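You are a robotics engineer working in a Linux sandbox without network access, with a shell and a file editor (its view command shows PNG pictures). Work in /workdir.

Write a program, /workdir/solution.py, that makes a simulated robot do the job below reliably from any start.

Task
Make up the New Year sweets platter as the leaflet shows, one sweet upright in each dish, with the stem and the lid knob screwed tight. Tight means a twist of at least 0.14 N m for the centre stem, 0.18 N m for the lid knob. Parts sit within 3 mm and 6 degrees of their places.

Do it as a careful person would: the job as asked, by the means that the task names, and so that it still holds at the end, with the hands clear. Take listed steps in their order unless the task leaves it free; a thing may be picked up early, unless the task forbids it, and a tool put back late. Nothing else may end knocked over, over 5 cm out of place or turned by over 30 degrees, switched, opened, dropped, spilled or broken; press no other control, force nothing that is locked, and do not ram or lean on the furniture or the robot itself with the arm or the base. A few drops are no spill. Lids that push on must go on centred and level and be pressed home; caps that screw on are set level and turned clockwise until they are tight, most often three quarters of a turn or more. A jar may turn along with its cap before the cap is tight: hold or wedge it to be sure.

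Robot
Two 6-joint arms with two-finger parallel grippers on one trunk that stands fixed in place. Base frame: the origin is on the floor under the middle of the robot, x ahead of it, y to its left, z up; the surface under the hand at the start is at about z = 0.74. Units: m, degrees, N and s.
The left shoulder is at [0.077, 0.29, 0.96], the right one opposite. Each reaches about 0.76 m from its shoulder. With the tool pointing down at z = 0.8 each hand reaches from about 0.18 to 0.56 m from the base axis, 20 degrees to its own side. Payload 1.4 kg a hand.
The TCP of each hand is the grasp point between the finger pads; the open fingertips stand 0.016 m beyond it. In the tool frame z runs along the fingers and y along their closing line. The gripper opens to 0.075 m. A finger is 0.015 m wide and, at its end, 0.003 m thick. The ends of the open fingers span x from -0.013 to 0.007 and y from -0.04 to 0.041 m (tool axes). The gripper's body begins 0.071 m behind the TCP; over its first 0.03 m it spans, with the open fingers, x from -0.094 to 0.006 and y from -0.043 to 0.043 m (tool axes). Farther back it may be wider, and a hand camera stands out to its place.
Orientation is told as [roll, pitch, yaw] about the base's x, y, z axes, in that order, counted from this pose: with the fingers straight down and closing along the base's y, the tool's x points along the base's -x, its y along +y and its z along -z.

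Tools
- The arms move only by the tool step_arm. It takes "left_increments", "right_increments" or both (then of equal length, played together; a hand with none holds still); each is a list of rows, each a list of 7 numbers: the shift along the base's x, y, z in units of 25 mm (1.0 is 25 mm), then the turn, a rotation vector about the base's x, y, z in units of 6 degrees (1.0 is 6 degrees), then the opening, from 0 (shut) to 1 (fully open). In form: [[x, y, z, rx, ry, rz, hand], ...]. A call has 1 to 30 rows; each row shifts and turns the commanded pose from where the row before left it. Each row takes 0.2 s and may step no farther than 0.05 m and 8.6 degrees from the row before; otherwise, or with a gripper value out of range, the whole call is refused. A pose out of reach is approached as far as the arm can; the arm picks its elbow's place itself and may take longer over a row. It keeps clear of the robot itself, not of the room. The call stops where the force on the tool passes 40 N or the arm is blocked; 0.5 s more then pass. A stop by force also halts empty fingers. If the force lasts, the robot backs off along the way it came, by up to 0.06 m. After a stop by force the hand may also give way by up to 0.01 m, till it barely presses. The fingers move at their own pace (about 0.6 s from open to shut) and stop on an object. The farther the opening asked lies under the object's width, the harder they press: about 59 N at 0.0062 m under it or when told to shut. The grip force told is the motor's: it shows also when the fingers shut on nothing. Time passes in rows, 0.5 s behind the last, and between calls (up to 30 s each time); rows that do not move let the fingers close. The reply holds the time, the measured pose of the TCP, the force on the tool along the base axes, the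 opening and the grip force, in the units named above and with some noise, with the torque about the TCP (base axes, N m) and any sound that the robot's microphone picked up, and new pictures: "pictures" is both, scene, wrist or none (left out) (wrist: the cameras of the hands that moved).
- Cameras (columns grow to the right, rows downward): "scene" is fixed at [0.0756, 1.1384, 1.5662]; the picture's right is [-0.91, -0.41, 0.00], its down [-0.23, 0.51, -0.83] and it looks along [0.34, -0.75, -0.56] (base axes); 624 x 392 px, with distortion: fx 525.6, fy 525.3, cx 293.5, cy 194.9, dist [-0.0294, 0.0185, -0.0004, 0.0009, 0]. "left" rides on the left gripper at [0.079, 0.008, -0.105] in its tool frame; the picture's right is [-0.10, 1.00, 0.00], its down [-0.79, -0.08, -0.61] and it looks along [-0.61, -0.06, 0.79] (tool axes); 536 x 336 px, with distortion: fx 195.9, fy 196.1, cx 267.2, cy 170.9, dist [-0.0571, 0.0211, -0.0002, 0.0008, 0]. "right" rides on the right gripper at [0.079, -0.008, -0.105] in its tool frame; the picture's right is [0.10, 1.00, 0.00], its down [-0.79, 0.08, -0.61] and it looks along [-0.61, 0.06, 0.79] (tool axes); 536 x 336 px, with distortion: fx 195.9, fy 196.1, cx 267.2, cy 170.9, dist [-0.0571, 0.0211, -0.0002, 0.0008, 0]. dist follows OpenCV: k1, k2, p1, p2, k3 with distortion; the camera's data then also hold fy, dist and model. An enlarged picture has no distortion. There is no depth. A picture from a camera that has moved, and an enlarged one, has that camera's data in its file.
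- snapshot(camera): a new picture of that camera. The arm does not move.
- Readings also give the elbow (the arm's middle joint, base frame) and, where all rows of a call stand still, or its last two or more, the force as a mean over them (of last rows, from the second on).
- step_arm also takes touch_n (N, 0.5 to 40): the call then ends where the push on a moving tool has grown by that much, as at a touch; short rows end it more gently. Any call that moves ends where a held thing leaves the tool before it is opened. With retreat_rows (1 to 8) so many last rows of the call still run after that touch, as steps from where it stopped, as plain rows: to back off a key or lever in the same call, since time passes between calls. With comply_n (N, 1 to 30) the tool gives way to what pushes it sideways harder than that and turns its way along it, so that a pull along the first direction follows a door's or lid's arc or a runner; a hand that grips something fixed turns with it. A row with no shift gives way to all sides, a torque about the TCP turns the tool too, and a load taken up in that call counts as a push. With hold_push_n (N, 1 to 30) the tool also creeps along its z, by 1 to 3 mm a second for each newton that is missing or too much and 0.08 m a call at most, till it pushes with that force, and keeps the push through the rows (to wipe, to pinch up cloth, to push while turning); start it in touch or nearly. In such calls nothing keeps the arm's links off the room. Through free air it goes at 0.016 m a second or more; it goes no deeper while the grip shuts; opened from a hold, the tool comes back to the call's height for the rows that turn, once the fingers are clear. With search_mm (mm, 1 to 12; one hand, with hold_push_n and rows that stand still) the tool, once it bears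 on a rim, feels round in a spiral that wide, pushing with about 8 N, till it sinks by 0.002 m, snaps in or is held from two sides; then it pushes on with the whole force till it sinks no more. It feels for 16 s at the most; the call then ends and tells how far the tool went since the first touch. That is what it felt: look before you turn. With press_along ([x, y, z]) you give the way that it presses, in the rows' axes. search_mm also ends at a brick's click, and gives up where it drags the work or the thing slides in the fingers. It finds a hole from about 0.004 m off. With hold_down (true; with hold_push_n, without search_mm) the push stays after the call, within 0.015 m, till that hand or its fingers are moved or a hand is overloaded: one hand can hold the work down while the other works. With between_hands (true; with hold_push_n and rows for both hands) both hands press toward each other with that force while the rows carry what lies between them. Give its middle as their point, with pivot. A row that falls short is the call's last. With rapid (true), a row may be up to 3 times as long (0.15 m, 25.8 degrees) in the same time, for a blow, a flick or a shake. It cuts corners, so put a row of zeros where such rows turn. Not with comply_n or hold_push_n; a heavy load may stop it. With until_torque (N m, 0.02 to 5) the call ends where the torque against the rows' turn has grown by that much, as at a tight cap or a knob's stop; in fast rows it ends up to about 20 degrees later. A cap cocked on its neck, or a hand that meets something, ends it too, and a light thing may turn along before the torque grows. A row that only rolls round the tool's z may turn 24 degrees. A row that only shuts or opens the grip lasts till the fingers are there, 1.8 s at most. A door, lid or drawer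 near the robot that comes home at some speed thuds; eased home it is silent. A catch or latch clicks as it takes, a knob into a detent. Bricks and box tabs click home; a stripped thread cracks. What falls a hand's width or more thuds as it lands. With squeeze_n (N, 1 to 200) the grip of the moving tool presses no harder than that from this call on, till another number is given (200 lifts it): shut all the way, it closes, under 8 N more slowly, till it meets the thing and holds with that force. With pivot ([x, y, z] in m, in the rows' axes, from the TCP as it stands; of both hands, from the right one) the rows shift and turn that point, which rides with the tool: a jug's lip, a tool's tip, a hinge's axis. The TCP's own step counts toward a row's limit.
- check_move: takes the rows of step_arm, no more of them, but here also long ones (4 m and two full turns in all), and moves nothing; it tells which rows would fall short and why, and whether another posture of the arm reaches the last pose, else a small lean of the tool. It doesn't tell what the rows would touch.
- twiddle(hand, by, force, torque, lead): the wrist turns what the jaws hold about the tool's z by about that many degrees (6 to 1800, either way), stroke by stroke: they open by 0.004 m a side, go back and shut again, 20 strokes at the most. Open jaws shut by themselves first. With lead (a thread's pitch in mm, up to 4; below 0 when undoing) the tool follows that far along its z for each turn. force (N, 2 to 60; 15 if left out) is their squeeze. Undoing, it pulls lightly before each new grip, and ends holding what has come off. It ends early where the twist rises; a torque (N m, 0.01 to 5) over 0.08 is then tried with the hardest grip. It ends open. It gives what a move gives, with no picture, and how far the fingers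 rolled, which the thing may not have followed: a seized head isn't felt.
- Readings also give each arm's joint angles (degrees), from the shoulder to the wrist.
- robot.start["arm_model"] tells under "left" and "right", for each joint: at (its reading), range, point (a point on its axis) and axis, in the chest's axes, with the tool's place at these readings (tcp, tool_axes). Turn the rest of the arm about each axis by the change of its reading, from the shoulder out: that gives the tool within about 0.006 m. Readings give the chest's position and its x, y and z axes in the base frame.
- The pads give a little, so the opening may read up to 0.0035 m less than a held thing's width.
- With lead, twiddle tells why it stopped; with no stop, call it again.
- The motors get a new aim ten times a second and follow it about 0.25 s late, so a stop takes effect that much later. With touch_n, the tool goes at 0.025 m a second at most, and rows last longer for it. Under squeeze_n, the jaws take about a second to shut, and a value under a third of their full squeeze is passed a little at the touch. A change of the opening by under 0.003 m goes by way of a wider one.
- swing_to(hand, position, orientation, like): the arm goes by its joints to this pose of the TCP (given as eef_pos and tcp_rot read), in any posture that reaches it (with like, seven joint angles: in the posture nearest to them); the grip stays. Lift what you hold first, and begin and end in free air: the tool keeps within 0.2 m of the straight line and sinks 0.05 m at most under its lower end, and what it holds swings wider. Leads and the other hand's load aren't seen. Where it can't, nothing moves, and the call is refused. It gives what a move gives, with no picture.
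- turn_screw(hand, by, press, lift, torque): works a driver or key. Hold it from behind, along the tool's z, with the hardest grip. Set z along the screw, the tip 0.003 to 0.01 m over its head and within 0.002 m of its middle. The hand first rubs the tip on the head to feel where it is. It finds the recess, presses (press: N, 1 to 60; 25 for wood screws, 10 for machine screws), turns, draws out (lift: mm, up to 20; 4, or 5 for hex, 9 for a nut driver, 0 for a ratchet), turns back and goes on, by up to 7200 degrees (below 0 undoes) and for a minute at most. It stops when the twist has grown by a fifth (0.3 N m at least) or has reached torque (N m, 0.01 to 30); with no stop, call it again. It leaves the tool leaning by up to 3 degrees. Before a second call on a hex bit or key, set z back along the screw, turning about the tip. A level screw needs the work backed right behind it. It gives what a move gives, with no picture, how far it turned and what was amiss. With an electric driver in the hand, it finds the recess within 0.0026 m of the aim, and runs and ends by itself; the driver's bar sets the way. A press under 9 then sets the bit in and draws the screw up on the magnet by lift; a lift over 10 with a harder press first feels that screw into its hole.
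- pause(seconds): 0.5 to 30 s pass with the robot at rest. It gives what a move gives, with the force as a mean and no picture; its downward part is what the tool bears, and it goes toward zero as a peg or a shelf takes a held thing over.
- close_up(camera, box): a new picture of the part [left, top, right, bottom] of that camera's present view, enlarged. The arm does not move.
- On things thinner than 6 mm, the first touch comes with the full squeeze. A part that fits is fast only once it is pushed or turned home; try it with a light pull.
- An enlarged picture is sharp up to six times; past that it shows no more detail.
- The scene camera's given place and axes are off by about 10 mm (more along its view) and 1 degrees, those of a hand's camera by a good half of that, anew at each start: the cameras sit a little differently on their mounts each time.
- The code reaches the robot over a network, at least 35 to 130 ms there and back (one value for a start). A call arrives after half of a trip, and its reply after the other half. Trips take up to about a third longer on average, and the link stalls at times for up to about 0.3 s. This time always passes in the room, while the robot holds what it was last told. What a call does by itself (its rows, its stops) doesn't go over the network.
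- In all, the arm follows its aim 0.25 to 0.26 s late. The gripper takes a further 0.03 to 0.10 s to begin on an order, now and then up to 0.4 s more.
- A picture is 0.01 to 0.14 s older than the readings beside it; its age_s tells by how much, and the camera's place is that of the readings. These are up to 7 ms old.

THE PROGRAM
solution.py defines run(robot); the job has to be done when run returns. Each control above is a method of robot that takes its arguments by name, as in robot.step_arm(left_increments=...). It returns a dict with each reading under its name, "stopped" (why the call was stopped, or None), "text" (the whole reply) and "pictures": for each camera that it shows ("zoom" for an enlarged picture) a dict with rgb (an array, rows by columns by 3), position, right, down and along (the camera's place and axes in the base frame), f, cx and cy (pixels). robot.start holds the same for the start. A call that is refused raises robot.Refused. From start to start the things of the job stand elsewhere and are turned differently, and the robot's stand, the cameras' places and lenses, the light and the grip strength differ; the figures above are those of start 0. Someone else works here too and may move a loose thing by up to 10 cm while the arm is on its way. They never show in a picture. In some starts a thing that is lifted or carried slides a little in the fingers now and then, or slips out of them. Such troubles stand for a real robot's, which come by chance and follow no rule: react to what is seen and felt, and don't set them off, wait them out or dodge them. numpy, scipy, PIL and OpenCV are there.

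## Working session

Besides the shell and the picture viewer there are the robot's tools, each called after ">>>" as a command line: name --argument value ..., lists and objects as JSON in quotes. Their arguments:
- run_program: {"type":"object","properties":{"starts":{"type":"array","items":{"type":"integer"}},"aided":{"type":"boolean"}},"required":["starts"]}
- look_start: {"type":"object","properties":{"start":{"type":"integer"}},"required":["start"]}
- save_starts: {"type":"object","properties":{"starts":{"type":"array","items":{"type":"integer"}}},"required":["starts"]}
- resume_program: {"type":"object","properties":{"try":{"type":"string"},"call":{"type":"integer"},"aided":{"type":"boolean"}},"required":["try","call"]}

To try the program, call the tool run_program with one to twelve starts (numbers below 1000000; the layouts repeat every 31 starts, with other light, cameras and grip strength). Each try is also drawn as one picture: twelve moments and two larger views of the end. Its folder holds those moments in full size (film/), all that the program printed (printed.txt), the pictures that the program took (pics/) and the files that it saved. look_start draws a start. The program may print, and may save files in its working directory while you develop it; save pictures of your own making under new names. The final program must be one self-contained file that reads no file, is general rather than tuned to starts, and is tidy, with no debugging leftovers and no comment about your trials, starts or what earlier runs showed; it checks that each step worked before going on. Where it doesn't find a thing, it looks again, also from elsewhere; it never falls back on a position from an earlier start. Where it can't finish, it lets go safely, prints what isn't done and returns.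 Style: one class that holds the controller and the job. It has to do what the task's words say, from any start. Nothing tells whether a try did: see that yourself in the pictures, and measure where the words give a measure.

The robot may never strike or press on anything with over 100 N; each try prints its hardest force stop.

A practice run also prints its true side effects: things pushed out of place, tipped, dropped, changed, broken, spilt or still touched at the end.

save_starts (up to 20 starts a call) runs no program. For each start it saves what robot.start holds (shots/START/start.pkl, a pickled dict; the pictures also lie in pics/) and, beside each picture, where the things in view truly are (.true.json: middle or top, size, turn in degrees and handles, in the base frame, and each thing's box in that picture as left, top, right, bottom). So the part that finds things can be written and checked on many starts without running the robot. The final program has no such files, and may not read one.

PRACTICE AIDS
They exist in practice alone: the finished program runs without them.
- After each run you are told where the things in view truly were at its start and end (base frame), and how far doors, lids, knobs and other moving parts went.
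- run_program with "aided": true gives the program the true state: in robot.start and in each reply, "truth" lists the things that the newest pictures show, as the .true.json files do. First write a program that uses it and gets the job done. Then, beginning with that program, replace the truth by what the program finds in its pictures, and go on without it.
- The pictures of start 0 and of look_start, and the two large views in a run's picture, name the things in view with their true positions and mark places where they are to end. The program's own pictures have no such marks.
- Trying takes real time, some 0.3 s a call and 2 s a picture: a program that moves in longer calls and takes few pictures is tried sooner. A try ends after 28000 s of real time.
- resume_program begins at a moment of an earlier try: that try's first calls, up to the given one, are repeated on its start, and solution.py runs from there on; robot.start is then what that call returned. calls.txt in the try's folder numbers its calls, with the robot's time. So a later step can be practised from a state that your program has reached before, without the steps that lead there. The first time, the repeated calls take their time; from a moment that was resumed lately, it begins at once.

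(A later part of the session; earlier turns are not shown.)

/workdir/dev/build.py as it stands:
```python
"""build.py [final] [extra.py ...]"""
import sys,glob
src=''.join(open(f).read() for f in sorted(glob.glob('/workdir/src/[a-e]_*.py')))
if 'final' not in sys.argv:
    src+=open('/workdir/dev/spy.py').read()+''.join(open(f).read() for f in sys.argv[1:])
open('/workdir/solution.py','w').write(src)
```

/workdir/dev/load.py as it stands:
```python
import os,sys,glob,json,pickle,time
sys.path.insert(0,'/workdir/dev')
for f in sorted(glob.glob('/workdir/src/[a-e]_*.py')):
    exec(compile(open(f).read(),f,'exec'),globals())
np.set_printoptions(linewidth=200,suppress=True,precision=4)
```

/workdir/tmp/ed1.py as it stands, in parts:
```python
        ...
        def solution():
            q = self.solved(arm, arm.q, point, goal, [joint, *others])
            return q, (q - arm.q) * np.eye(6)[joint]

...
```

```bash
cd /workdir && cat dev/mock.py | head -60; (timeout 200 python3 dev/mock.py 26 > tmp/mk26.txt 2>&1 & timeout 200 python3 dev/mock.py 4 > tmp/mk4.txt 2>&1; wait); tail -3 tmp/mk26.txt tmp/mk4.txt | cut -c1-200
```

```text
"""Planner-level mock: ideal arms, true perception."""
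import sys;sys.path.insert(0,'/workdir/dev')
from load import *
import load
from scipy.spatial.transform import Rotation as Rot
exec(open('/workdir/dev/spy.py').read(),vars(load));from load import *
def layout(st):
    tr=json.load(open(glob.glob(f'/workdir/shots/{st}/pics/*scene.true.json')[0]))['things']
    for f in glob.glob(f'/workdir/shots/{st}/pics/*t.true.json')+glob.glob(f'/workdir/shots/{st+31}/pics/*.true.json'):
        tr+=[t for t in json.load(open(f))['things'] if not any(u['name']==t['name'] and np.allclose(u['centre'],t['centre'],atol=.01) for u in tr)]
    return [(KIND[t['name']][0],standing(t['centre'][:2],(t['yaw']+KIND[t['name']][1])*DEG)) for t in tr if t['name'] in KIND]
class Robot:
    class Refused(Exception): pass
    def __init__(s,st):
        s.start=pickle.load(open(f'/workdir/shots/{st}/start.pkl','rb'));s.T={h:read_pose(s.start,h) for h in SIDES};s.w={h:.075 for h in SIDES};s.t=0;s.turn=0;s.q={h:joints_at(h,s.T[h]) for h in SIDES}
    def reply(s,stop=None):
        r=dict(s.start,time=round(s.t,1),stopped=stop,text='')
        for h in SIDES:
            q=s.q[h];T=forward(h,q)
            r[h+'_eef_pos']=T[:3,3].round(4);r[h+'_tcp_rot']=Rot.from_matrix(T[:3,:3]@DOWN).as_euler('xyz',degrees=True).round(1);r[h+'_joint angles']=np.insert(q/DEG,2,0).round(1);r[h+'_grip_width']=s.w[h];r[h+'_ft_torque']=[0,0,.5]
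        return r
    def step_arm(s,**k):
        stop=None
        for h in SIDES:
            assert len(k.get(h+'_increments',[0]))in range(1,31)
            for row in k.get(h+'_increments',[]):
                assert np.linalg.norm(row[:3])<=2 and np.linalg.norm(row[3:6])<=8.6/6 and 0<=row[6]<=1,row
                s.T[h]=on_grid(moved(s.T[h],np.r_[np.array(row[:3])*.025,np.array(row[3:6])*6*DEG]));s.t+=.2
                a=DEV.job.arms[h];c=joints_at(h,s.T[h]);c=c+SAG-pushing(h,c,UP*(KINDS[a.thing.kind].weight if a.thing else 0));l=friction_lag(h,c);s.q[h]=np.clip(s.q[h],c-l,c+l)
                s.w[h]=row[6]*.075 or (SCREW_GRASPS[s.screw].width if s.screw else a.move.grasp.width if a.move else 0)
        if 'until_torque' in k:
            s.turn+=1;stop='torque' if s.turn>3 else None
        json.dumps(k);s.t+=.6;return s.reply(stop)
    screw=None
    def swing_to(s,hand,position,orientation,like):
        s.T[hand]=pose(position,Rot.from_euler('xyz',orientation,degrees=True).as_matrix()@DOWN);s.t+=.9;return s.reply()
LEAF={0:-.015,3:-.01,12:-.015,17:.015,11:.015}
def main(st,verbose):
    L=layout(st);r=Robot(st);DEV.spy=Spy(r);DEV.out=sys.stdout if verbose else open(f'/workdir/tmp/mock{st}.txt','w');ev=[]
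    class J(Job):
        def look(s,arm,around=None): return SimpleNamespace(arm=arm,tool=s.tool(arm))
        def check_fingers(s,arm): pass
        def leaflet_in(s,views): return standing(s.platter.T[:2,3]+[.155,LEAF.get(st,0)])
        def refresh(s,view,reach=0): return {t.number for t in s.things}
        def measure(s,view,thing,T,*a): return SimpleNamespace(T=T)
        def check_hold(s,arm): pass
        def review(s,kind=None):
            L=[*s.lookouts_round(s.platter.T)];ev.append(f'rev{len(L)}');s.jostled=False
            for a,T in L[-3:]: s.look_from(a,T)
        def find(s,thing): thing.lost=False
        def regain_platter(s,view): s.platter.lost=False
        def make_out(s,views):
            for k,T in L:
                t=next(t for t in s.things if t.kind==k and t.lost);t.T,t.lost=T,False
            for t in s.things:
                if t.lost: ev.append('MISSING '+t.kind)
            s.things=[t for t in s.things if not t.lost]
        def advance(s,kind): return True if not any(t.kind==kind for t in s.things) else Job.advance(s,kind)
        def carry(s,m): ev.append(f'{m.thing.kind[:2]}{m.arm.side[0].upper()}{"" if m.seat else "*"}{m.strain:.1f}'+(f'/T{m.grasp.tilt/DEG:.0f}' if m.seat and m.grasp.tilt>25*DEG else ''));Job.carry(s,m)
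        def hook(s,t): ev.append('HOOK');Job.hook(s,t)
tail: option used in invalid context -- 3
```

```bash
cd /workdir && for f in tmp/mk26.txt tmp/mk4.txt; do tail -n 3 $f | cut -c1-400; done; python3 dev/build.py final && python3 -m pyflakes solution.py 2>&1 | head; awk 'length>120' solution.py | wc -l; grep -nE "print\(|open\(|pickle|truth|DEV|start [0-9]|run [0-9]|trial" solution.py; wc -l solution.py; python3 - <<'EOF'
import re,ast
s=open('/workdir/solution.py').read();t=ast.parse(s)
names=[n.name for n in ast.walk(t) if isinstance(n,ast.FunctionDef)]+[x.id for n in t.body if isinstance(n,ast.Assign) for tg in n.targets for x in ast.walk(tg) if isinstance(x,ast.Name)]
print('unused:',[n for n in set(names) if len(re.findall(r'\b'+n+r'\b',s))<2])
EOF
```

```text
The platter is made up.
26 jeR*0.1 inR*0.2 drag[ 0.55 -0.02][0.43 0.03] stR0.1 crL0.6 crL0.5 crL*1.0 crL0.1 rev6 grL0.4 grL0.7 grL*3.2 grL2.6 rev6 jeL0.8 jeR0.6 jeR*0.5 jeR0.1 rev6 inR0.1 inR0.2 inR*1.3 inL0.5 rev6 liR*0.6 liR0.3 knR0.2 | calls 500 sim 1106 cpu 48
The platter is made up.
4 stR*0.2 jeR*0.1 inL*0.2 drag[0.6  0.01][ 0.47 -0.02] stR0.7 crL0.2 crL0.6 crL*2.2 crL1.1/T30 rev6 grL0.3 grL*0.9 grL0.2 HOOK grL*2.5 grR*1.4 grR0.7 rev6 jeR2.4 jeL0.0 jeR0.1 rev6 inL0.1 inR0.2 inR0.3 rev6 liR*0.9 liR0.3 knR0.2 | calls 526 sim 1155 cpu 61
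python3.13: No module named pyflakes
0
1917:                print(f"Trying again: {mishap}.")
1930:            print(f"Giving up: {reason}.")
1936:            print(f"The hands are not parked: {reason}.")
1938:        print("Not done: " + ", ".join(undone) + "." if undone else "The platter is made up.")
1942 solution.py
unused: ['__init__', 'run']
```

```bash
cd /workdir && mkdir -p old/final2 && cp solution.py old/final2/ && cp -r src old/src12_final2
```

```text
(no output)
```

>>> run_program --starts '[300,305,310,315,320,325,330,335,340,345,350,355]'

```text
start 300: the program ran to its end; ended at 1895 s after 979 calls; force stops 0; side effects: none; picture: runs/030_start300/film.png
truly, at the start (base frame, m): round platter middle [0.505, -0.09, 0.752], turned -90.0 degrees; cream petal dish middle [0.354, 0.166, 0.752], turned -159.0 degrees; jelly cup middle [0.312, -0.049, 0.756], turned -63.0 degrees; green petal dish middle [0.343, 0.307, 0.752], turned -28.0 degrees; chocolate ingot middle [0.33, -0.131, 0.755], turned -31.0 degrees; cream petal dish middle [0.502, 0.133, 0.752], turned 89.0 degrees; jelly cup middle [0.58, -0.259, 0.756], turned 88.0 degrees; green petal dish middle [0.51, 0.276, 0.752], turned -120.0 degrees; chocolate ingot middle [0.324, -0.555, 0.755], turned 46.0 degrees; cream petal dish middle [0.605, 0.125, 0.752], turned 90.0 degrees; jelly cup middle [0.372, -0.402, 0.756], turned -93.0 degrees; green petal dish middle [0.692, 0.247, 0.752], turned -9.0 degrees; chocolate ingot middle [0.34, -0.201, 0.755], turned -16.0 degrees; platter lid middle [0.62, -0.504, 0.766], turned 147.0 degrees; centre stem middle [0.42, -0.332, 0.774], turned 157.0 degrees; lid knob middle [0.478, -0.299, 0.753], turned -44.0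 degrees
truly, at the end (base frame, m): round platter middle [0.404, -0.028, 0.752], turned -89.0 degrees; cream petal dish middle [0.469, -0.028, 0.758], turned -89.0 degrees; jelly cup middle [0.366, 0.034, 0.766], turned -68.0 degrees; green petal dish middle [0.436, 0.029, 0.758], turned -29.0 degrees; chocolate ingot middle [0.439, 0.034, 0.765], turned -29.0 degrees; cream petal dish middle [0.37, 0.029, 0.758], turned 31.0 degrees; jelly cup middle [0.368, -0.092, 0.766], turned 55.0 degrees; green petal dish middle [0.336, -0.029, 0.758], turned 92.0 degrees; chocolate ingot middle [0.44, -0.09, 0.765], turned -150.0 degrees; cream petal dish middle [0.37, -0.087, 0.758], turned 151.0 degrees; jelly cup middle [0.474, -0.027, 0.766], turned 12.0 degrees; green petal dish middle [0.437, -0.087, 0.758], turned -150.0 degrees; chocolate ingot middle [0.33, -0.029, 0.765], turned 92.0 degrees; platter lid middle [0.403, -0.028, 0.782], turned -151.0 degrees; centre stem middle [0.404, -0.028, 0.786], turned 124.0 degrees; lid knob middle [0.404, -0.028, 0.821], turned 51.0 degrees
Trying again: the chocolate ingot doesn't sit in its place.
The platter is made up.

start 305: the program ran to its end; ended at 2042 s after 1070 calls; force stops 0; side effects: none; picture: runs/030_start305/film.png
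truly, at the start (base frame, m): round platter middle [0.554, -0.025, 0.752], turned -88.0 degrees; cream petal dish middle [0.4, 0.201, 0.752], turned 26.0 degrees; jelly cup middle [0.381, 0.038, 0.756], turned -129.0 degrees; green petal dish middle [0.411, 0.4, 0.752], turned -92.0 degrees; chocolate ingot middle [0.363, -0.056, 0.755], turned -68.0 degrees; cream petal dish middle [0.55, 0.191, 0.752], turned 96.0 degrees; jelly cup middle [0.377, -0.272, 0.756], turned -14.0 degrees; green petal dish middle [0.526, 0.315, 0.752], turned -90.0 degrees; chocolate ingot middle [0.563, -0.209, 0.755], turned 108.0 degrees; cream petal dish middle [0.655, 0.175, 0.752], turned 90.0 degrees; jelly cup middle [0.654, -0.194, 0.756], turned 146.0 degrees; green petal dish middle [0.688, 0.301, 0.752], turned -1.0 degrees; chocolate ingot middle [0.417, -0.412, 0.755], turned 157.0 degrees; platter lid middle [0.61, -0.465, 0.766], turned 108.0 degrees; centre stem middle [0.413, -0.198, 0.774], turned 48.0 degrees; lid knob middle [0.502, -0.26, 0.753], turned -107.0 degrees
truly, at the end (base frame, m): round platter middle [0.443, 0.024, 0.752], turned -91.0 degrees; cream petal dish middle [0.509, 0.023, 0.758], turned -90.0 degrees; jelly cup middle [0.513, 0.024, 0.766], turned -53.0 degrees; green petal dish middle [0.476, 0.082, 0.758], turned -31.0 degrees; chocolate ingot middle [0.478, -0.038, 0.765], turned -149.0 degrees; cream petal dish middle [0.409, 0.082, 0.758], turned 30.0 degrees; jelly cup middle [0.407, 0.088, 0.766], turned 1.0 degrees; green petal dish middle [0.375, 0.025, 0.758], turned 90.0 degrees; chocolate ingot middle [0.48, 0.085, 0.765], turned -29.0 degrees; cream petal dish middle [0.408, -0.034, 0.758], turned 149.0 degrees; jelly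 cup middle [0.405, -0.038, 0.766], turned 41.0 degrees; green petal dish middle [0.475, -0.035, 0.758], turned -150.0 degrees; chocolate ingot middle [0.372, 0.024, 0.765], turned -89.0 degrees; platter lid middle [0.444, 0.024, 0.782], turned 141.0 degrees; centre stem middle [0.443, 0.024, 0.786], turned 138.0 degrees; lid knob middle [0.443, 0.024, 0.821], turned -40.0 degrees
Trying again: the chocolate ingot doesn't sit in its place.
The platter is made up.

start 310: the program ran to its end; ended at 1964 s after 1063 calls; force stops 0; side effects: none; picture: runs/030_start310/film.png
truly, at the start (base frame, m): round platter middle [0.552, 0.022, 0.752], turned -90.0 degrees; cream petal dish middle [0.397, 0.224, 0.752], turned -10.0 degrees; jelly cup middle [0.394, 0.09, 0.756], turned -176.0 degrees; green petal dish middle [0.388, 0.342, 0.752], turned 10.0 degrees; chocolate ingot middle [0.438, -0.137, 0.755], turned 2.0 degrees; cream petal dish middle [0.522, 0.235, 0.752], turned 85.0 degrees; jelly cup middle [0.366, -0.064, 0.756], turned -170.0 degrees; green petal dish middle [0.514, 0.495, 0.752], turned -90.0 degrees; chocolate ingot middle [0.366, -0.405, 0.755], turned 99.0 degrees; cream petal dish middle [0.643, 0.217, 0.752], turned 102.0 degrees; jelly cup middle [0.38, -0.201, 0.756], turned 128.0 degrees; green petal dish middle [0.723, 0.384, 0.752], turned 88.0 degrees; chocolate ingot middle [0.399, -0.292, 0.755], turned 160.0 degrees; platter lid middle [0.634, -0.367, 0.766], turned -165.0 degrees; centre stem middle [0.63, -0.159, 0.774], turned -93.0 degrees; lid knob middle [0.394, -0.468, 0.753], turned -107.0 degrees
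truly, at the end (base frame, m): round platter middle [0.431, 0.028, 0.752], turned -103.0 degrees; cream petal dish middle [0.496, 0.011, 0.758], turned -103.0 degrees; jelly cup middle [0.41, 0.096, 0.766], turned -171.0 degrees; green petal dish middle [0.477, 0.076, 0.758], turned -43.0 degrees; chocolate ingot middle [0.36, 0.045, 0.765], turned 78.0 degrees; cream petal dish middle [0.385, -0.021, 0.758], turned 137.0 degrees; jelly cup middle [0.502, 0.012, 0.766], turned 103.0 degrees; green petal dish middle [0.365, 0.043, 0.758], turned 77.0 degrees; chocolate ingot middle [0.48, 0.079, 0.765], turned 139.0 degrees; cream petal dish middle [0.41, 0.092, 0.758], turned 17.0 degrees; jelly cup middle [0.382, -0.026, 0.766], turned 85.0 degrees; green petal dish middle [0.449, -0.036, 0.758], turned -163.0 degrees; chocolate ingot middle [0.453, -0.04, 0.765], turned -164.0 degrees; platter lid middle [0.431, 0.028, 0.782], turned -128.0 degrees; centre stem middle [0.431, 0.028, 0.786], turned 56.0 degrees; lid knob middle [0.431, 0.028, 0.821], turned 26.0 degrees
Trying again: stopped in row 10 (left hand): the held thing left the tool; the commanded pose is now the measured one.
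The platter is made up.

start 315: the program ran to its end; ended at 2288 s after 1246 calls; force stops 0; side effects: none; picture: runs/030_start315/film.png
truly, at the start (base frame, m): round platter middle [0.501, 0.068, 0.752], turned -90.0 degrees; cream petal dish middle [0.335, 0.28, 0.752], turned 101.0 degrees; jelly cup middle [0.318, 0.116, 0.756], turned 159.0 degrees; green petal dish middle [0.351, 0.47, 0.752], turned -68.0 degrees; chocolate ingot middle [0.481, -0.097, 0.755], turned -169.0 degrees; cream petal dish middle [0.452, 0.282, 0.752], turned 79.0 degrees; jelly cup middle [0.36, -0.11, 0.756], turned -100.0 degrees; green petal dish middle [0.504, 0.51, 0.752], turned -81.0 degrees; chocolate ingot middle [0.286, -0.1, 0.755], turned 127.0 degrees; cream petal dish middle [0.584, 0.265, 0.752], turned 83.0 degrees; jelly cup middle [0.314, -0.182, 0.756], turned -94.0 degrees; green petal dish middle [0.632, 0.406, 0.752], turned -60.0 degrees; chocolate ingot middle [0.342, -0.288, 0.755], turned 99.0 degrees; platter lid middle [0.513, -0.28, 0.766], turned -91.0 degrees; centre stem middle [0.586, -0.095, 0.774], turned 48.0 degrees; lid knob middle [0.325, -0.373, 0.753], turned 156.0 degrees
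truly, at the end (base frame, m): round platter middle [0.41, 0.052, 0.752], turned -87.0 degrees; cream petal dish middle [0.373, 0.108, 0.758], turned 32.0 degrees; jelly cup middle [0.369, 0.112, 0.766], turned 161.0 degrees; green petal dish middle [0.44, 0.113, 0.758], turned -27.0 degrees; chocolate ingot middle [0.339, 0.047, 0.765], turned -84.0 degrees; cream petal dish middle [0.477, 0.057, 0.758], turned -87.0 degrees; jelly cup middle [0.481, 0.058, 0.766], turned 168.0 degrees; green petal dish middle [0.342, 0.048, 0.758], turned 94.0 degrees; chocolate ingot middle [0.44, 0.116, 0.765], turned 157.0 degrees; cream petal dish middle [0.38, -0.009, 0.758], turned 153.0 degrees; jelly cup middle [0.378, -0.013, 0.766], turned -152.0 degrees; green petal dish middle [0.446, -0.004, 0.758], turned -146.0 degrees; chocolate ingot middle [0.452, -0.006, 0.765], turned -146.0 degrees; platter lid middle [0.41, 0.053, 0.782], turned -110.0 degrees; centre stem middle [0.41, 0.052, 0.786], turned 141.0 degrees; lid knob middle [0.41, 0.052, 0.821], turned -102.0 degrees
Trying again: the green dish doesn't go in.
Trying again: the green dish doesn't sit in its place.
Trying again: the jelly cup doesn't sit in its place.
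The platter is made up.

start 320: the program ran to its end; ended at 2007 s after 1104 calls; force stops 0; side effects: none; picture: runs/030_start320/film.png
truly, at the start (base frame, m): round platter middle [0.497, 0.016, 0.752], turned -98.0 degrees; cream petal dish middle [0.343, 0.26, 0.752], turned 6.0 degrees; jelly cup middle [0.321, 0.064, 0.756], turned -108.0 degrees; green petal dish middle [0.352, 0.389, 0.752], turned -148.0 degrees; chocolate ingot middle [0.307, 0.166, 0.755], turned 179.0 degrees; cream petal dish middle [0.494, 0.237, 0.752], turned 84.0 degrees; jelly cup middle [0.362, -0.164, 0.756], turned 72.0 degrees; green petal dish middle [0.493, 0.367, 0.752], turned -93.0 degrees; chocolate ingot middle [0.286, -0.062, 0.755], turned 69.0 degrees; cream petal dish middle [0.605, 0.225, 0.752], turned 90.0 degrees; jelly cup middle [0.322, -0.47, 0.756], turned -125.0 degrees; green petal dish middle [0.719, 0.378, 0.752], turned 143.0 degrees; chocolate ingot middle [0.307, -0.388, 0.755], turned 152.0 degrees; platter lid middle [0.512, -0.349, 0.766], turned 5.0 degrees; centre stem middle [0.549, -0.16, 0.774], turned -27.0 degrees; lid knob middle [0.3, -0.257, 0.753], turned 166.0 degrees
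truly, at the end (base frame, m): round platter middle [0.434, 0.03, 0.752], turned -101.0 degrees; cream petal dish middle [0.499, 0.018, 0.758], turned -101.0 degrees; jelly cup middle [0.504, 0.018, 0.766], turned -55.0 degrees; green petal dish middle [0.368, 0.043, 0.758], turned 80.0 degrees; chocolate ingot middle [0.481, 0.085, 0.765], turned 140.0 degrees; cream petal dish middle [0.411, 0.093, 0.758], turned 19.0 degrees; jelly cup middle [0.41, 0.098, 0.766], turned 47.0 degrees; green petal dish middle [0.478, 0.082, 0.758], turned -41.0 degrees; chocolate ingot middle [0.46, -0.037, 0.765], turned 20.0 degrees; cream petal dish middle [0.391, -0.02, 0.758], turned 139.0 degrees; jelly cup middle [0.388, -0.024, 0.766], turned -137.0 degrees; green petal dish middle [0.455, -0.033, 0.758], turned -160.0 degrees; chocolate ingot middle [0.363, 0.043, 0.765], turned -101.0 degrees; platter lid middle [0.433, 0.029, 0.782], turned -6.0 degrees; centre stem middle [0.434, 0.03, 0.786], turned 73.0 degrees; lid knob middle [0.434, 0.03, 0.821], turned 71.0 degrees
Trying again: a jelly cup turned out not to be in place.
Trying again: the jelly cup doesn't sit in its place.
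Trying again: stopped in row 9 (right hand): the held thing left the tool; the commanded pose is now the measured one.
The platter is made up.

start 325: the program ran to its end; ended at 2078 s after 1093 calls; force stops 0; side effects: none; picture: runs/030_start325/film.png
truly, at the start (base frame, m): round platter middle [0.562, 0.118, 0.752], turned -90.0 degrees; cream petal dish middle [0.394, 0.399, 0.752], turned 57.0 degrees; jelly cup middle [0.425, 0.291, 0.756], turned -103.0 degrees; green petal dish middle [0.412, 0.589, 0.752], turned -138.0 degrees; chocolate ingot middle [0.367, 0.07, 0.755], turned -158.0 degrees; cream petal dish middle [0.541, 0.322, 0.752], turned 118.0 degrees; jelly cup middle [0.4, 0.209, 0.756], turned 92.0 degrees; green petal dish middle [0.554, 0.525, 0.752], turned 86.0 degrees; chocolate ingot middle [0.575, -0.093, 0.755], turned 157.0 degrees; cream petal dish middle [0.711, 0.382, 0.752], turned 3.0 degrees; jelly cup middle [0.403, -0.068, 0.756], turned -67.0 degrees; green petal dish middle [0.745, 0.512, 0.752], turned 93.0 degrees; chocolate ingot middle [0.388, -0.291, 0.755], turned 120.0 degrees; platter lid middle [0.615, -0.327, 0.766], turned -147.0 degrees; centre stem middle [0.502, -0.099, 0.774], turned 58.0 degrees; lid knob middle [0.397, -0.362, 0.753], turned 5.0 degrees
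truly, at the end (base frame, m): round platter middle [0.449, 0.037, 0.752], turned -93.0 degrees; cream petal dish middle [0.516, 0.034, 0.758], turned -92.0 degrees; jelly cup middle [0.416, 0.1, 0.766], turned -75.0 degrees; green petal dish middle [0.382, 0.04, 0.758], turned 88.0 degrees; chocolate ingot middle [0.378, 0.04, 0.765], turned -92.0 degrees; cream petal dish middle [0.418, 0.097, 0.758], turned 27.0 degrees; jelly cup middle [0.52, 0.034, 0.766], turned 45.0 degrees; green petal dish middle [0.485, 0.093, 0.758], turned -33.0 degrees; chocolate ingot middle [0.483, -0.027, 0.765], turned -154.0 degrees; cream petal dish middle [0.413, -0.019, 0.758], turned 147.0 degrees; jelly cup middle [0.411, -0.023, 0.766], turned -70.0 degrees; green petal dish middle [0.479, -0.022, 0.758], turned -152.0 degrees; chocolate ingot middle [0.488, 0.097, 0.765], turned -33.0 degrees; platter lid middle [0.448, 0.037, 0.782], turned -75.0 degrees; centre stem middle [0.449, 0.037, 0.786], turned 84.0 degrees; lid knob middle [0.449, 0.037, 0.821], turned 1.0 degrees
Trying again: the cream dish is not where it was.
Trying again: the chocolate ingot doesn't sit in its place.
Trying again: the chocolate ingot doesn't sit in its place.
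The platter is made up.

start 330: the program ran to its end; ended at 1976 s after 1056 calls; force stops 0; side effects: none; picture: runs/030_start330/film.png
truly, at the start (base frame, m): round platter middle [0.556, 0.172, 0.752], turned -87.0 degrees; cream petal dish middle [0.404, 0.374, 0.752], turned -172.0 degrees; jelly cup middle [0.37, 0.213, 0.756], turned -114.0 degrees; green petal dish middle [0.411, 0.545, 0.752], turned 108.0 degrees; chocolate ingot middle [0.386, 0.148, 0.755], turned -179.0 degrees; cream petal dish middle [0.544, 0.398, 0.752], turned 103.0 degrees; jelly cup middle [0.323, 0.078, 0.756], turned -5.0 degrees; green petal dish middle [0.563, 0.63, 0.752], turned -171.0 degrees; chocolate ingot middle [0.518, -0.028, 0.755], turned -161.0 degrees; cream petal dish middle [0.655, 0.375, 0.752], turned 90.0 degrees; jelly cup middle [0.384, -0.134, 0.756], turned 158.0 degrees; green petal dish middle [0.728, 0.566, 0.752], turned -22.0 degrees; chocolate ingot middle [0.394, -0.271, 0.755], turned -156.0 degrees; platter lid middle [0.621, -0.263, 0.766], turned 163.0 degrees; centre stem middle [0.663, 0.013, 0.774], turned -5.0 degrees; lid knob middle [0.389, 0.052, 0.753], turned 55.0 degrees
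truly, at the end (base frame, m): round platter middle [0.418, 0.038, 0.752], turned -94.0 degrees; cream petal dish middle [0.485, 0.032, 0.758], turned -95.0 degrees; jelly cup middle [0.49, 0.032, 0.766], turned 165.0 degrees; green petal dish middle [0.455, 0.093, 0.758], turned -34.0 degrees; chocolate ingot middle [0.459, 0.097, 0.765], turned 148.0 degrees; cream petal dish middle [0.388, 0.099, 0.758], turned 26.0 degrees; jelly cup middle [0.386, 0.103, 0.766], turned 141.0 degrees; green petal dish middle [0.351, 0.043, 0.758], turned 86.0 degrees; chocolate ingot middle [0.347, 0.043, 0.765], turned -92.0 degrees; cream petal dish middle [0.38, -0.017, 0.758], turned 146.0 degrees; jelly cup middle [0.377, -0.022, 0.766], turned 107.0 degrees; green petal dish middle [0.447, -0.022, 0.758], turned -154.0 degrees; chocolate ingot middle [0.45, -0.026, 0.765], turned -155.0 degrees; platter lid middle [0.417, 0.037, 0.782], turned 142.0 degrees; centre stem middle [0.418, 0.038, 0.786], turned 115.0 degrees; lid knob middle [0.418, 0.038, 0.821], turned -17.0 degrees
The platter is made up.

start 335: the program ran to its end; ended at 2022 s after 1084 calls; force stops 0; side effects: none; picture: runs/030_start335/film.png
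truly, at the start (base frame, m): round platter middle [0.547, -0.034, 0.752], turned -90.0 degrees; cream petal dish middle [0.418, 0.181, 0.752], turned 66.0 degrees; jelly cup middle [0.37, 0.063, 0.756], turned -85.0 degrees; green petal dish middle [0.438, 0.376, 0.752], turned -90.0 degrees; chocolate ingot middle [0.373, -0.026, 0.755], turned 124.0 degrees; cream petal dish middle [0.542, 0.207, 0.752], turned 84.0 degrees; jelly cup middle [0.365, -0.111, 0.756], turned -125.0 degrees; green petal dish middle [0.555, 0.339, 0.752], turned 79.0 degrees; chocolate ingot middle [0.576, -0.21, 0.755], turned -53.0 degrees; cream petal dish middle [0.649, 0.17, 0.752], turned 90.0 degrees; jelly cup middle [0.418, -0.317, 0.756], turned -62.0 degrees; green petal dish middle [0.779, 0.322, 0.752], turned 52.0 degrees; chocolate ingot middle [0.421, -0.414, 0.755], turned -68.0 degrees; platter lid middle [0.648, -0.465, 0.766], turned 99.0 degrees; centre stem middle [0.592, -0.28, 0.774], turned -65.0 degrees; lid knob middle [0.478, -0.214, 0.753], turned -87.0 degrees
truly, at the end (base frame, m): round platter middle [0.441, 0.0, 0.752], turned -93.0 degrees; cream petal dish middle [0.411, 0.059, 0.758], turned 27.0 degrees; jelly cup middle [0.408, 0.064, 0.766], turned 47.0 degrees; green petal dish middle [0.374, 0.004, 0.758], turned 87.0 degrees; chocolate ingot middle [0.475, -0.064, 0.765], turned 28.0 degrees; cream petal dish middle [0.403, -0.056, 0.758], turned 146.0 degrees; jelly cup middle [0.401, -0.06, 0.766], turned -131.0 degrees; green petal dish middle [0.478, 0.056, 0.758], turned -34.0 degrees; chocolate ingot middle [0.481, 0.06, 0.765], turned -34.0 degrees; cream petal dish middle [0.509, -0.005, 0.758], turned -93.0 degrees; jelly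 cup middle [0.513, -0.004, 0.766], turned 28.0 degrees; green petal dish middle [0.471, -0.06, 0.758], turned -153.0 degrees; chocolate ingot middle [0.37, 0.003, 0.765], turned 87.0 degrees; platter lid middle [0.44, 0.0, 0.782], turned 164.0 degrees; centre stem middle [0.441, 0.0, 0.786], turned 38.0 degrees; lid knob middle [0.441, 0.0, 0.821], turned -140.0 degrees
Trying again: the cream dish has been moved.
Trying again: the jelly cup doesn't sit in its place.
The platter is made up.

start 340: the program ran to its end; ended at 1769 s after 937 calls; force stops 0; side effects: none; picture: runs/030_start340/film.png
truly, at the start (base frame, m): round platter middle [0.489, 0.072, 0.752], turned -86.0 degrees; cream petal dish middle [0.358, 0.283, 0.752], turned 90.0 degrees; jelly cup middle [0.306, 0.17, 0.756], turned 148.0 degrees; green petal dish middle [0.344, 0.46, 0.752], turned -81.0 degrees; chocolate ingot middle [0.397, -0.134, 0.755], turned -120.0 degrees; cream petal dish middle [0.462, 0.309, 0.752], turned 94.0 degrees; jelly cup middle [0.554, -0.115, 0.756], turned -10.0 degrees; green petal dish middle [0.496, 0.443, 0.752], turned -175.0 degrees; chocolate ingot middle [0.327, -0.386, 0.755], turned 46.0 degrees; cream petal dish middle [0.578, 0.295, 0.752], turned 104.0 degrees; jelly cup middle [0.414, -0.282, 0.756], turned -177.0 degrees; green petal dish middle [0.708, 0.381, 0.752], turned -74.0 degrees; chocolate ingot middle [0.307, -0.108, 0.755], turned 1.0 degrees; platter lid middle [0.634, -0.356, 0.766], turned -161.0 degrees; centre stem middle [0.521, -0.173, 0.774], turned -77.0 degrees; lid knob middle [0.32, -0.308, 0.753], turned -149.0 degrees
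truly, at the end (base frame, m): round platter middle [0.421, 0.035, 0.752], turned -95.0 degrees; cream petal dish middle [0.391, 0.095, 0.758], turned 25.0 degrees; jelly cup middle [0.493, 0.028, 0.766], turned 110.0 degrees; green petal dish middle [0.46, 0.089, 0.758], turned -36.0 degrees; chocolate ingot middle [0.348, 0.04, 0.765], turned -95.0 degrees; cream petal dish middle [0.487, 0.029, 0.758], turned -95.0 degrees; jelly cup middle [0.38, -0.025, 0.766], turned -48.0 degrees; green petal dish middle [0.354, 0.041, 0.758], turned 86.0 degrees; chocolate ingot middle [0.452, -0.03, 0.765], turned 24.0 degrees; cream petal dish middle [0.383, -0.02, 0.758], turned 145.0 degrees; jelly cup middle [0.391, 0.099, 0.766], turned -166.0 degrees; green petal dish middle [0.449, -0.025, 0.758], turned -155.0 degrees; chocolate ingot middle [0.464, 0.093, 0.765], turned -35.0 degrees; platter lid middle [0.421, 0.034, 0.782], turned 3.0 degrees; centre stem middle [0.421, 0.035, 0.786], turned 9.0 degrees; lid knob middle [0.421, 0.035, 0.821], turned 172.0 degrees
Trying again: the green dish has been moved.
Trying again: the chocolate ingot doesn't sit in its place.
The platter is made up.

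start 345: the program ran to its end; ended at 2033 s after 1053 calls; force stops 0; side effects: none; picture: runs/030_start345/film.png
truly, at the start (base frame, m): round platter middle [0.605, 0.01, 0.752], turned -90.0 degrees; cream petal dish middle [0.453, 0.223, 0.752], turned 10.0 degrees; jelly cup middle [0.415, 0.125, 0.756], turned -67.0 degrees; green petal dish middle [0.462, 0.468, 0.752], turned 101.0 degrees; chocolate ingot middle [0.436, 0.051, 0.755], turned 73.0 degrees; cream petal dish middle [0.572, 0.22, 0.752], turned 92.0 degrees; jelly cup middle [0.44, -0.022, 0.756], turned -81.0 degrees; green petal dish middle [0.591, 0.367, 0.752], turned -103.0 degrees; chocolate ingot middle [0.492, -0.187, 0.755], turned -52.0 degrees; cream petal dish middle [0.695, 0.221, 0.752], turned 93.0 degrees; jelly cup middle [0.492, -0.3, 0.756], turned 98.0 degrees; green petal dish middle [0.735, 0.392, 0.752], turned -41.0 degrees; chocolate ingot middle [0.46, -0.432, 0.755], turned 55.0 degrees; platter lid middle [0.677, -0.364, 0.766], turned -104.0 degrees; centre stem middle [0.553, -0.142, 0.774], turned 103.0 degrees; lid knob middle [0.386, -0.227, 0.753], turned -87.0 degrees
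truly, at the end (base frame, m): round platter middle [0.476, 0.03, 0.752], turned -92.0 degrees; cream petal dish middle [0.443, 0.089, 0.758], turned 28.0 degrees; jelly cup middle [0.547, 0.027, 0.766], turned -132.0 degrees; green petal dish middle [0.51, 0.087, 0.758], turned -32.0 degrees; chocolate ingot middle [0.514, 0.091, 0.765], turned 150.0 degrees; cream petal dish middle [0.439, -0.026, 0.758], turned 148.0 degrees; jelly cup middle [0.441, 0.094, 0.766], turned 98.0 degrees; green petal dish middle [0.408, 0.033, 0.758], turned 88.0 degrees; chocolate ingot middle [0.403, 0.033, 0.765], turned 89.0 degrees; cream petal dish middle [0.543, 0.028, 0.758], turned -93.0 degrees; jelly cup middle [0.437, -0.03, 0.766], turned 67.0 degrees; green petal dish middle [0.506, -0.029, 0.758], turned -152.0 degrees; chocolate ingot middle [0.509, -0.033, 0.765], turned 28.0 degrees; platter lid middle [0.475, 0.03, 0.782], turned 13.0 degrees; centre stem middle [0.476, 0.03, 0.786], turned 101.0 degrees; lid knob middle [0.476, 0.03, 0.821], turned -67.0 degrees
The platter is made up.

start 350: the program ran to its end; ended at 1915 s after 981 calls; force stops 0; side effects: none; picture: runs/030_start350/film.png
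truly, at the start (base frame, m): round platter middle [0.505, -0.04, 0.752], turned -90.0 degrees; cream petal dish middle [0.364, 0.22, 0.752], turned -156.0 degrees; jelly cup middle [0.33, 0.106, 0.756], turned -38.0 degrees; green petal dish middle [0.354, 0.393, 0.752], turned 59.0 degrees; chocolate ingot middle [0.318, 0.011, 0.755], turned 5.0 degrees; cream petal dish middle [0.491, 0.169, 0.752], turned 92.0 degrees; jelly cup middle [0.316, -0.095, 0.756], turned -100.0 degrees; green petal dish middle [0.482, 0.427, 0.752], turned -83.0 degrees; chocolate ingot middle [0.334, -0.244, 0.755], turned 7.0 degrees; cream petal dish middle [0.599, 0.174, 0.752], turned 95.0 degrees; jelly cup middle [0.538, -0.199, 0.756], turned 2.0 degrees; green petal dish middle [0.635, 0.314, 0.752], turned -99.0 degrees; chocolate ingot middle [0.297, -0.503, 0.755], turned 118.0 degrees; platter lid middle [0.515, -0.365, 0.766], turned -90.0 degrees; centre stem middle [0.593, -0.19, 0.774], turned -84.0 degrees; lid knob middle [0.344, -0.314, 0.753], turned 11.0 degrees
truly, at the end (base frame, m): round platter middle [0.41, -0.008, 0.752], turned -93.0 degrees; cream petal dish middle [0.477, -0.012, 0.758], turned -93.0 degrees; jelly cup middle [0.378, 0.057, 0.766], turned 79.0 degrees; green petal dish middle [0.445, 0.048, 0.758], turned -33.0 degrees; chocolate ingot middle [0.441, -0.072, 0.765], turned 27.0 degrees; cream petal dish middle [0.379, 0.051, 0.758], turned 27.0 degrees; jelly cup middle [0.483, -0.012, 0.766], turned -118.0 degrees; green petal dish middle [0.342, -0.004, 0.758], turned 87.0 degrees; chocolate ingot middle [0.449, 0.051, 0.765], turned 149.0 degrees; cream petal dish middle [0.372, -0.064, 0.758], turned 147.0 degrees; jelly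 cup middle [0.369, -0.068, 0.766], turned -47.0 degrees; green petal dish middle [0.439, -0.068, 0.758], turned -153.0 degrees; chocolate ingot middle [0.339, -0.005, 0.765], turned -91.0 degrees; platter lid middle [0.41, -0.008, 0.782], turned 30.0 degrees; centre stem middle [0.41, -0.008, 0.786], turned 1.0 degrees; lid knob middle [0.41, -0.008, 0.821], turned 97.0 degrees
Trying again: the chocolate ingot doesn't sit in its place.
The platter is made up.

start 355: the program ran to its end; ended at 1939 s after 1027 calls; force stops 0; side effects: none; picture: runs/030_start355/film.png
truly, at the start (base frame, m): round platter middle [0.555, -0.04, 0.752], turned -90.0 degrees; cream petal dish middle [0.412, 0.163, 0.752], turned 74.0 degrees; jelly cup middle [0.351, 0.051, 0.756], turned 10.0 degrees; green petal dish middle [0.414, 0.387, 0.752], turned -21.0 degrees; chocolate ingot middle [0.364, -0.043, 0.755], turned 19.0 degrees; cream petal dish middle [0.59, 0.166, 0.752], turned 87.0 degrees; jelly cup middle [0.345, -0.277, 0.756], turned 6.0 degrees; green petal dish middle [0.557, 0.383, 0.752], turned -179.0 degrees; chocolate ingot middle [0.447, -0.203, 0.755], turned 131.0 degrees; cream petal dish middle [0.781, 0.251, 0.752], turned 72.0 degrees; jelly cup middle [0.528, -0.203, 0.756], turned -71.0 degrees; green petal dish middle [0.739, 0.433, 0.752], turned 79.0 degrees; chocolate ingot middle [0.404, -0.55, 0.755], turned 99.0 degrees; platter lid middle [0.547, -0.373, 0.766], turned -90.0 degrees; centre stem middle [0.703, -0.316, 0.774], turned -55.0 degrees; lid knob middle [0.361, -0.386, 0.753], turned 64.0 degrees
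truly, at the end (base frame, m): round platter middle [0.417, -0.018, 0.752], turned -96.0 degrees; cream petal dish middle [0.39, 0.042, 0.758], turned 23.0 degrees; jelly cup middle [0.388, 0.047, 0.766], turned 18.0 degrees; green petal dish middle [0.457, 0.036, 0.758], turned -37.0 degrees; chocolate ingot middle [0.458, 0.039, 0.765], turned 144.0 degrees; cream petal dish middle [0.377, -0.072, 0.758], turned 144.0 degrees; jelly cup middle [0.374, -0.076, 0.766], turned -29.0 degrees; green petal dish middle [0.35, -0.01, 0.758], turned 84.0 degrees; chocolate ingot middle [0.446, -0.084, 0.765], turned -157.0 degrees; cream petal dish middle [0.483, -0.025, 0.758], turned -96.0 degrees; jelly cup middle [0.488, -0.026, 0.766], turned 1.0 degrees; green petal dish middle [0.443, -0.079, 0.758], turned -156.0 degrees; chocolate ingot middle [0.346, -0.012, 0.765], turned -97.0 degrees; platter lid middle [0.416, -0.018, 0.782], turned 27.0 degrees; centre stem middle [0.417, -0.018, 0.786], turned -13.0 degrees; lid knob middle [0.417, -0.018, 0.821], turned 166.0 degrees
The platter is made up.
```

```bash
cd /workdir; cmp solution.py old/final2/solution.py && echo same; ls runs/030_start300 | head -20; cat dev/verdict.py; head -2 tmp/end026.txt; cat dev/report.py; cat dev/sheet.py
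```

```text
same
calls.txt
film
film.png
pics
printed.txt
solution.py
"""verdict.py FILE: lines 'start: x y yaw | then 15 x "x y z yaw" (mm) in printout order' -> offsets from the seats"""
import sys
exec(open('/workdir/dev/load.py').read())
ORDER=['cream','jelly','green','ingot']*3+['lid','stem','knob']
ZOK=dict(cream=758,green=758,jelly=766,ingot=765,stem=786,lid=782,knob=821)
for line in open(sys.argv[1]):
    if ':' not in line: continue
    name,rest=line.split(':');rows=[list(map(float,r.split())) for r in rest.split(';')]
    p=rows[0];P=standing(np.array(p[:2])/1e3,wrapped((p[3]+90)*DEG,2*np.pi/3));T={}
    assert len(rows)==16,(name,len(rows))
    for k,r in zip(ORDER,rows[1:]): T.setdefault(k,[]).append(r)
    out=[];worst=0;bad=0
    for s in seats():
        G=P@s.T;t=min(T[s.kind],key=lambda t:np.hypot(*(np.array(t[:2])-G[:2,3]*1e3)))
        d=np.hypot(*(np.array(t[:2])-G[:2,3]*1e3));z=t[2]-ZOK[s.kind];f=KINDS[s.kind].folds
        y=0 if f==24 else wrapped(t[3]+(90 if s.kind in('cream','green') else 0)-heading(G)/DEG,360/f)
        b=d>3 or abs(z)>1.5 or abs(y)>6;bad+=b;worst=max(worst,d);out.append(f'{s.kind[:2]} {d:.1f}'+(f'/{y:.0f}' if abs(y)>2.5 else '')+(' BAD' if b else ''))
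    print(name,'bad',bad,'worst %.1f'%worst,'|',', '.join(out))
20: 411 34 752 -91; 478 32 758 -92; 483 32 766 -52; 446 91 758 -32; 448 95 765 147; 378 92 758 29; 377 97 766 151; 344 36 758 89; 445 -29 765 -154; 375 -23 758 148; 374 -27 766 107; 442 -25 758 -152; 340 35 765 -91; 411 34 782 146; 411 34 786 -12; 411 34 821 -12
21: 406 -28 752 -89; 472 -28 758 -89; 369 33 766 -65; 438 30 758 -30; 441 34 765 -28; 371 30 758 31; 371 -92 766 58; 339 -29 758 91; 442 -91 765 -150; 373 -86 758 151; 477 -27 766 12; 439 -85 758 -149; 334 -30 765 91; 405 -29 782 -152; 406 -28 786 125; 406 -28 821 48
"""report.py NNN: mishaps, stops and verdict of each try; tmp/v.png overlays first and last film frames (leaflet check)."""
import sys,glob,re,cv2,numpy as np
ims=[]
for d in sorted(glob.glob(f'/workdir/runs/{sys.argv[1]}_start*'),key=lambda d:int(d.split('start')[-1])):
    try: L=open(d+'/out.txt').read().split('\n')
    except OSError: L=open(d+'/printed.txt').read().split('\n');L=['0 0 PRINT '+l for l in L if l]
    print('==',d.split('/')[-1],'carries',sum(' carry ' in l for l in L),L[-2] if len(L)>1 else '')
    for l in L:
        if re.search('PRINT|VERDICT|!!|Error',l) and 'torque grew' not in l: print('  ',re.sub(' +',' ',l).replace('PRINT ','').replace('Trying again: ','').replace('; the commanded pose is now the measured one','')[:230])
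    F=sorted(glob.glob(d+'/film/*.png'));a,b=cv2.imread(F[0]),cv2.imread(F[-1]);im=cv2.resize(cv2.addWeighted(a,.4,b,.6,0)[20:330,80:480],None,fx=.9,fy=.9);cv2.putText(im,d.split('start')[-1],(5,20),0,.7,(0,255,255),2);ims.append(im)
ims+=[ims[0]*0]*(-len(ims)%4);cv2.imwrite('/workdir/tmp/v.png',np.vstack([np.hstack(ims[k:k+4]) for k in range(0,len(ims),4)]))
"""sheet.py RUN t0 t1 [step] [zoom]: contact sheet of a final-build try's pictures between robot times -> tmp/s.png"""
import sys,glob,os,cv2,numpy as np
run=sys.argv[1];t0,t1=float(sys.argv[2]),float(sys.argv[3]);step=int(sys.argv[4]) if len(sys.argv)>4 else 1
calls=[l.split() for l in open(f'/workdir/runs/{run}/calls.txt')];pc=[c for c in calls if c[-1] in('snapshot','close_up')]
fs=sorted((f for f in glob.glob(f'/workdir/runs/{run}/pics/*.png') if '/000_' not in f),key=lambda f:int(os.path.basename(f).split('_')[0]))
sel=[(c,f) for c,f in zip(pc,fs) if t0<=float(c[1])<=t1 and ('zoom' in sys.argv or 'zoom' not in f)][::step]
W,H=(400,250);ims=[]
for c,f in sel[:24]:
    im=cv2.imread(f);s=min(W/im.shape[1],H/im.shape[0]);im=cv2.resize(im,None,fx=s,fy=s,interpolation=cv2.INTER_AREA);o=np.zeros((H,W,3),np.uint8);o[:im.shape[0],:im.shape[1]]=im[:H,:W]
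    cv2.putText(o,f'{c[0]} {c[1]}s {os.path.basename(f)[:-4]}',(4,14),0,.45,(0,255,255),1);ims.append(o)
print(len(sel));ims+=[ims[0]*0]*(-len(ims)%4);cv2.imwrite('/workdir/tmp/s.png',np.vstack([np.hstack(ims[k:k+4]) for k in range(0,len(ims),4)]))
```

```bash
cd /workdir && cat > tmp/end030.txt <<'EOF'
300: 404 -28 752 -89; 469 -28 758 -89; 366 34 766 -68; 436 29 758 -29; 439 34 765 -29; 370 29 758 31; 368 -92 766 55; 336 -29 758 92; 440 -90 765 -150; 370 -87 758 151; 474 -27 766 12; 437 -87 758 -150; 330 -29 765 92; 403 -28 782 -151; 404 -28 786 124; 404 -28 821 51
305: 443 24 752 -91; 509 23 758 -90; 513 24 766 -53; 476 82 758 -31; 478 -38 765 -149; 409 82 758 30; 407 88 766 1; 375 25 758 90; 480 85 765 -29; 408 -34 758 149; 405 -38 766 41; 475 -35 758 -150; 372 24 765 -89; 444 24 782 141; 443 24 786 138; 443 24 821 -40
310: 431 28 752 -103; 496 11 758 -103; 410 96 766 -171; 477 76 758 -43; 360 45 765 78; 385 -21 758 137; 502 12 766 103; 365 43 758 77; 480 79 765 139; 410 92 758 17; 382 -26 766 85; 449 -36 758 -163; 453 -40 765 -164; 431 28 782 -128; 431 28 786 56; 431 28 821 26
315: 410 52 752 -87; 373 108 758 32; 369 112 766 161; 440 113 758 -27; 339 47 765 -84; 477 57 758 -87; 481 58 766 168; 342 48 758 94; 440 116 765 157; 380 -9 758 153; 378 -13 766 -152; 446 -4 758 -146; 452 -6 765 -146; 410 53 782 -110; 410 52 786 141; 410 52 821 -102
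320: 434 30 752 -101; 499 18 758 -101; 504 18 766 -55; 368 43 758 80; 481 85 765 140; 411 93 758 19; 410 98 766 47; 478 82 758 -41; 460 -37 765 20; 391 -20 758 139; 388 -24 766 -137; 455 -33 758 -160; 363 43 765 -101; 433 29 782 -6; 434 30 786 73; 434 30 821 71
325: 449 37 752 -93; 516 34 758 -92; 416 100 766 -75; 382 40 758 88; 378 40 765 -92; 418 97 758 27; 520 34 766 45; 485 93 758 -33; 483 -27 765 -154; 413 -19 758 147; 411 -23 766 -70; 479 -22 758 -152; 488 97 765 -33; 448 37 782 -75; 449 37 786 84; 449 37 821 1
330: 418 38 752 -94; 485 32 758 -95; 490 32 766 165; 455 93 758 -34; 459 97 765 148; 388 99 758 26; 386 103 766 141; 351 43 758 86; 347 43 765 -92; 380 -17 758 146; 377 -22 766 107; 447 -22 758 -154; 450 -26 765 -155; 417 37 782 142; 418 38 786 115; 418 38 821 -17
335: 441 0 752 -93; 411 59 758 27; 408 64 766 47; 374 4 758 87; 475 -64 765 28; 403 -56 758 146; 401 -60 766 -131; 478 56 758 -34; 481 60 765 -34; 509 -5 758 -93; 513 -4 766 28; 471 -60 758 -153; 370 3 765 87; 440 0 782 164; 441 0 786 38; 441 0 821 -140
340: 421 35 752 -95; 391 95 758 25; 493 28 766 110; 460 89 758 -36; 348 40 765 -95; 487 29 758 -95; 380 -25 766 -48; 354 41 758 86; 452 -30 765 24; 383 -20 758 145; 391 99 766 -166; 449 -25 758 -155; 464 93 765 -35; 421 34 782 3; 421 35 786 9; 421 35 821 172
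345: 476 30 752 -92; 443 89 758 28; 547 27 766 -132; 510 87 758 -32; 514 91 765 150; 439 -26 758 148; 441 94 766 98; 408 33 758 88; 403 33 765 89; 543 28 758 -93; 437 -30 766 67; 506 -29 758 -152; 509 -33 765 28; 475 30 782 13; 476 30 786 101; 476 30 821 -67
350: 410 -8 752 -93; 477 -12 758 -93; 378 57 766 79; 445 48 758 -33; 441 -72 765 27; 379 51 758 27; 483 -12 766 -118; 342 -4 758 87; 449 51 765 149; 372 -64 758 147; 369 -68 766 -47; 439 -68 758 -153; 339 -5 765 -91; 410 -8 782 30; 410 -8 786 1; 410 -8 821 97
355: 417 -18 752 -96; 390 42 758 23; 388 47 766 18; 457 36 758 -37; 458 39 765 144; 377 -72 758 144; 374 -76 766 -29; 350 -10 758 84; 446 -84 765 -157; 483 -25 758 -96; 488 -26 766 1; 443 -79 758 -156; 346 -12 765 -97; 416 -18 782 27; 417 -18 786 -13; 417 -18 821 166
EOF
python3 dev/verdict.py tmp/end030.txt; python3 dev/report.py 030 > /dev/null
```

```text
300 bad 0 worst 2.4 | st 0.0, li 1.0, kn 0.0, cr 1.9, je 2.0, gr 1.2, in 1.0, cr 0.3, je 1.0, gr 1.5, in 2.0, cr 1.9, je 1.5, gr 2.4, in 1.1
305 bad 0 worst 2.4 | st 0.0, li 1.0, kn 0.0, cr 0.5, je 2.4, gr 1.6, in 0.7, cr 1.8, je 1.5, gr 1.5, in 1.6, cr 1.2, je 1.0, gr 0.9, in 1.0
310 bad 0 worst 2.1 | st 0.0, li 0.0, kn 0.0, cr 2.1, je 0.9, gr 0.9, in 1.7, cr 1.6, je 0.9, gr 1.2, in 1.2, cr 0.7, je 1.3, gr 1.5, in 1.3
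315 bad 1 worst 3.7 | st 0.0, li 1.0, kn 0.0, cr 1.6, je 2.4, gr 1.8, in 2.7/4, cr 0.8, je 1.8, gr 1.7, in 1.5/3, cr 1.8, je 1.1, gr 0.3, in 3.7 BAD
320 bad 0 worst 2.8 | st 0.0, li 1.4, kn 0.0, cr 0.7, je 1.9, gr 1.8, in 0.7, cr 1.4, je 0.6, gr 0.8, in 0.8, cr 0.7, je 1.3, gr 0.7, in 2.8
325 bad 0 worst 1.3 | st 0.0, li 1.0, kn 0.0, cr 0.8, je 1.2, gr 0.3, in 0.4, cr 1.1, je 1.2, gr 0.8, in 1.2, cr 0.3, je 1.3, gr 0.3, in 1.3
330 bad 0 worst 1.5 | st 0.0, li 1.4, kn 0.0, cr 1.5, je 1.0, gr 0.2, in 1.0, cr 1.5, je 0.5, gr 0.8, in 0.8, cr 0.8, je 0.8, gr 0.3, in 0.8
335 bad 0 worst 2.2 | st 0.0, li 1.0, kn 0.0, cr 2.2, je 0.3, gr 0.8, in 0.9, cr 0.3, je 0.3, gr 0.8, in 1.2, cr 1.8, je 0.9, gr 0.8, in 1.3
340 bad 0 worst 2.0 | st 0.0, li 1.0, kn 0.0, cr 0.3, je 0.8, gr 1.0, in 2.0, cr 1.9, je 1.3, gr 0.8, in 1.8, cr 0.5, je 1.1, gr 0.3, in 0.6
345 bad 0 worst 1.8 | st 0.0, li 1.0, kn 0.0, cr 0.6, je 1.1, gr 1.4, in 0.2, cr 1.8, je 1.3, gr 1.7, in 1.2, cr 1.8, je 1.4, gr 1.3, in 1.0
350 bad 0 worst 1.8 | st 0.0, li 0.0, kn 0.0, cr 0.8, je 1.1, gr 1.2, in 1.4, cr 0.8, je 1.1, gr 1.7, in 1.2, cr 1.8, je 1.8, gr 1.4, in 1.7
355 bad 0 worst 1.8 | st 0.0, li 1.0, kn 0.0, cr 0.1, je 0.8, gr 0.9, in 1.8, cr 0.8, je 0.8, gr 1.4, in 1.6, cr 0.9, je 0.7, gr 1.1, in 0.4
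```

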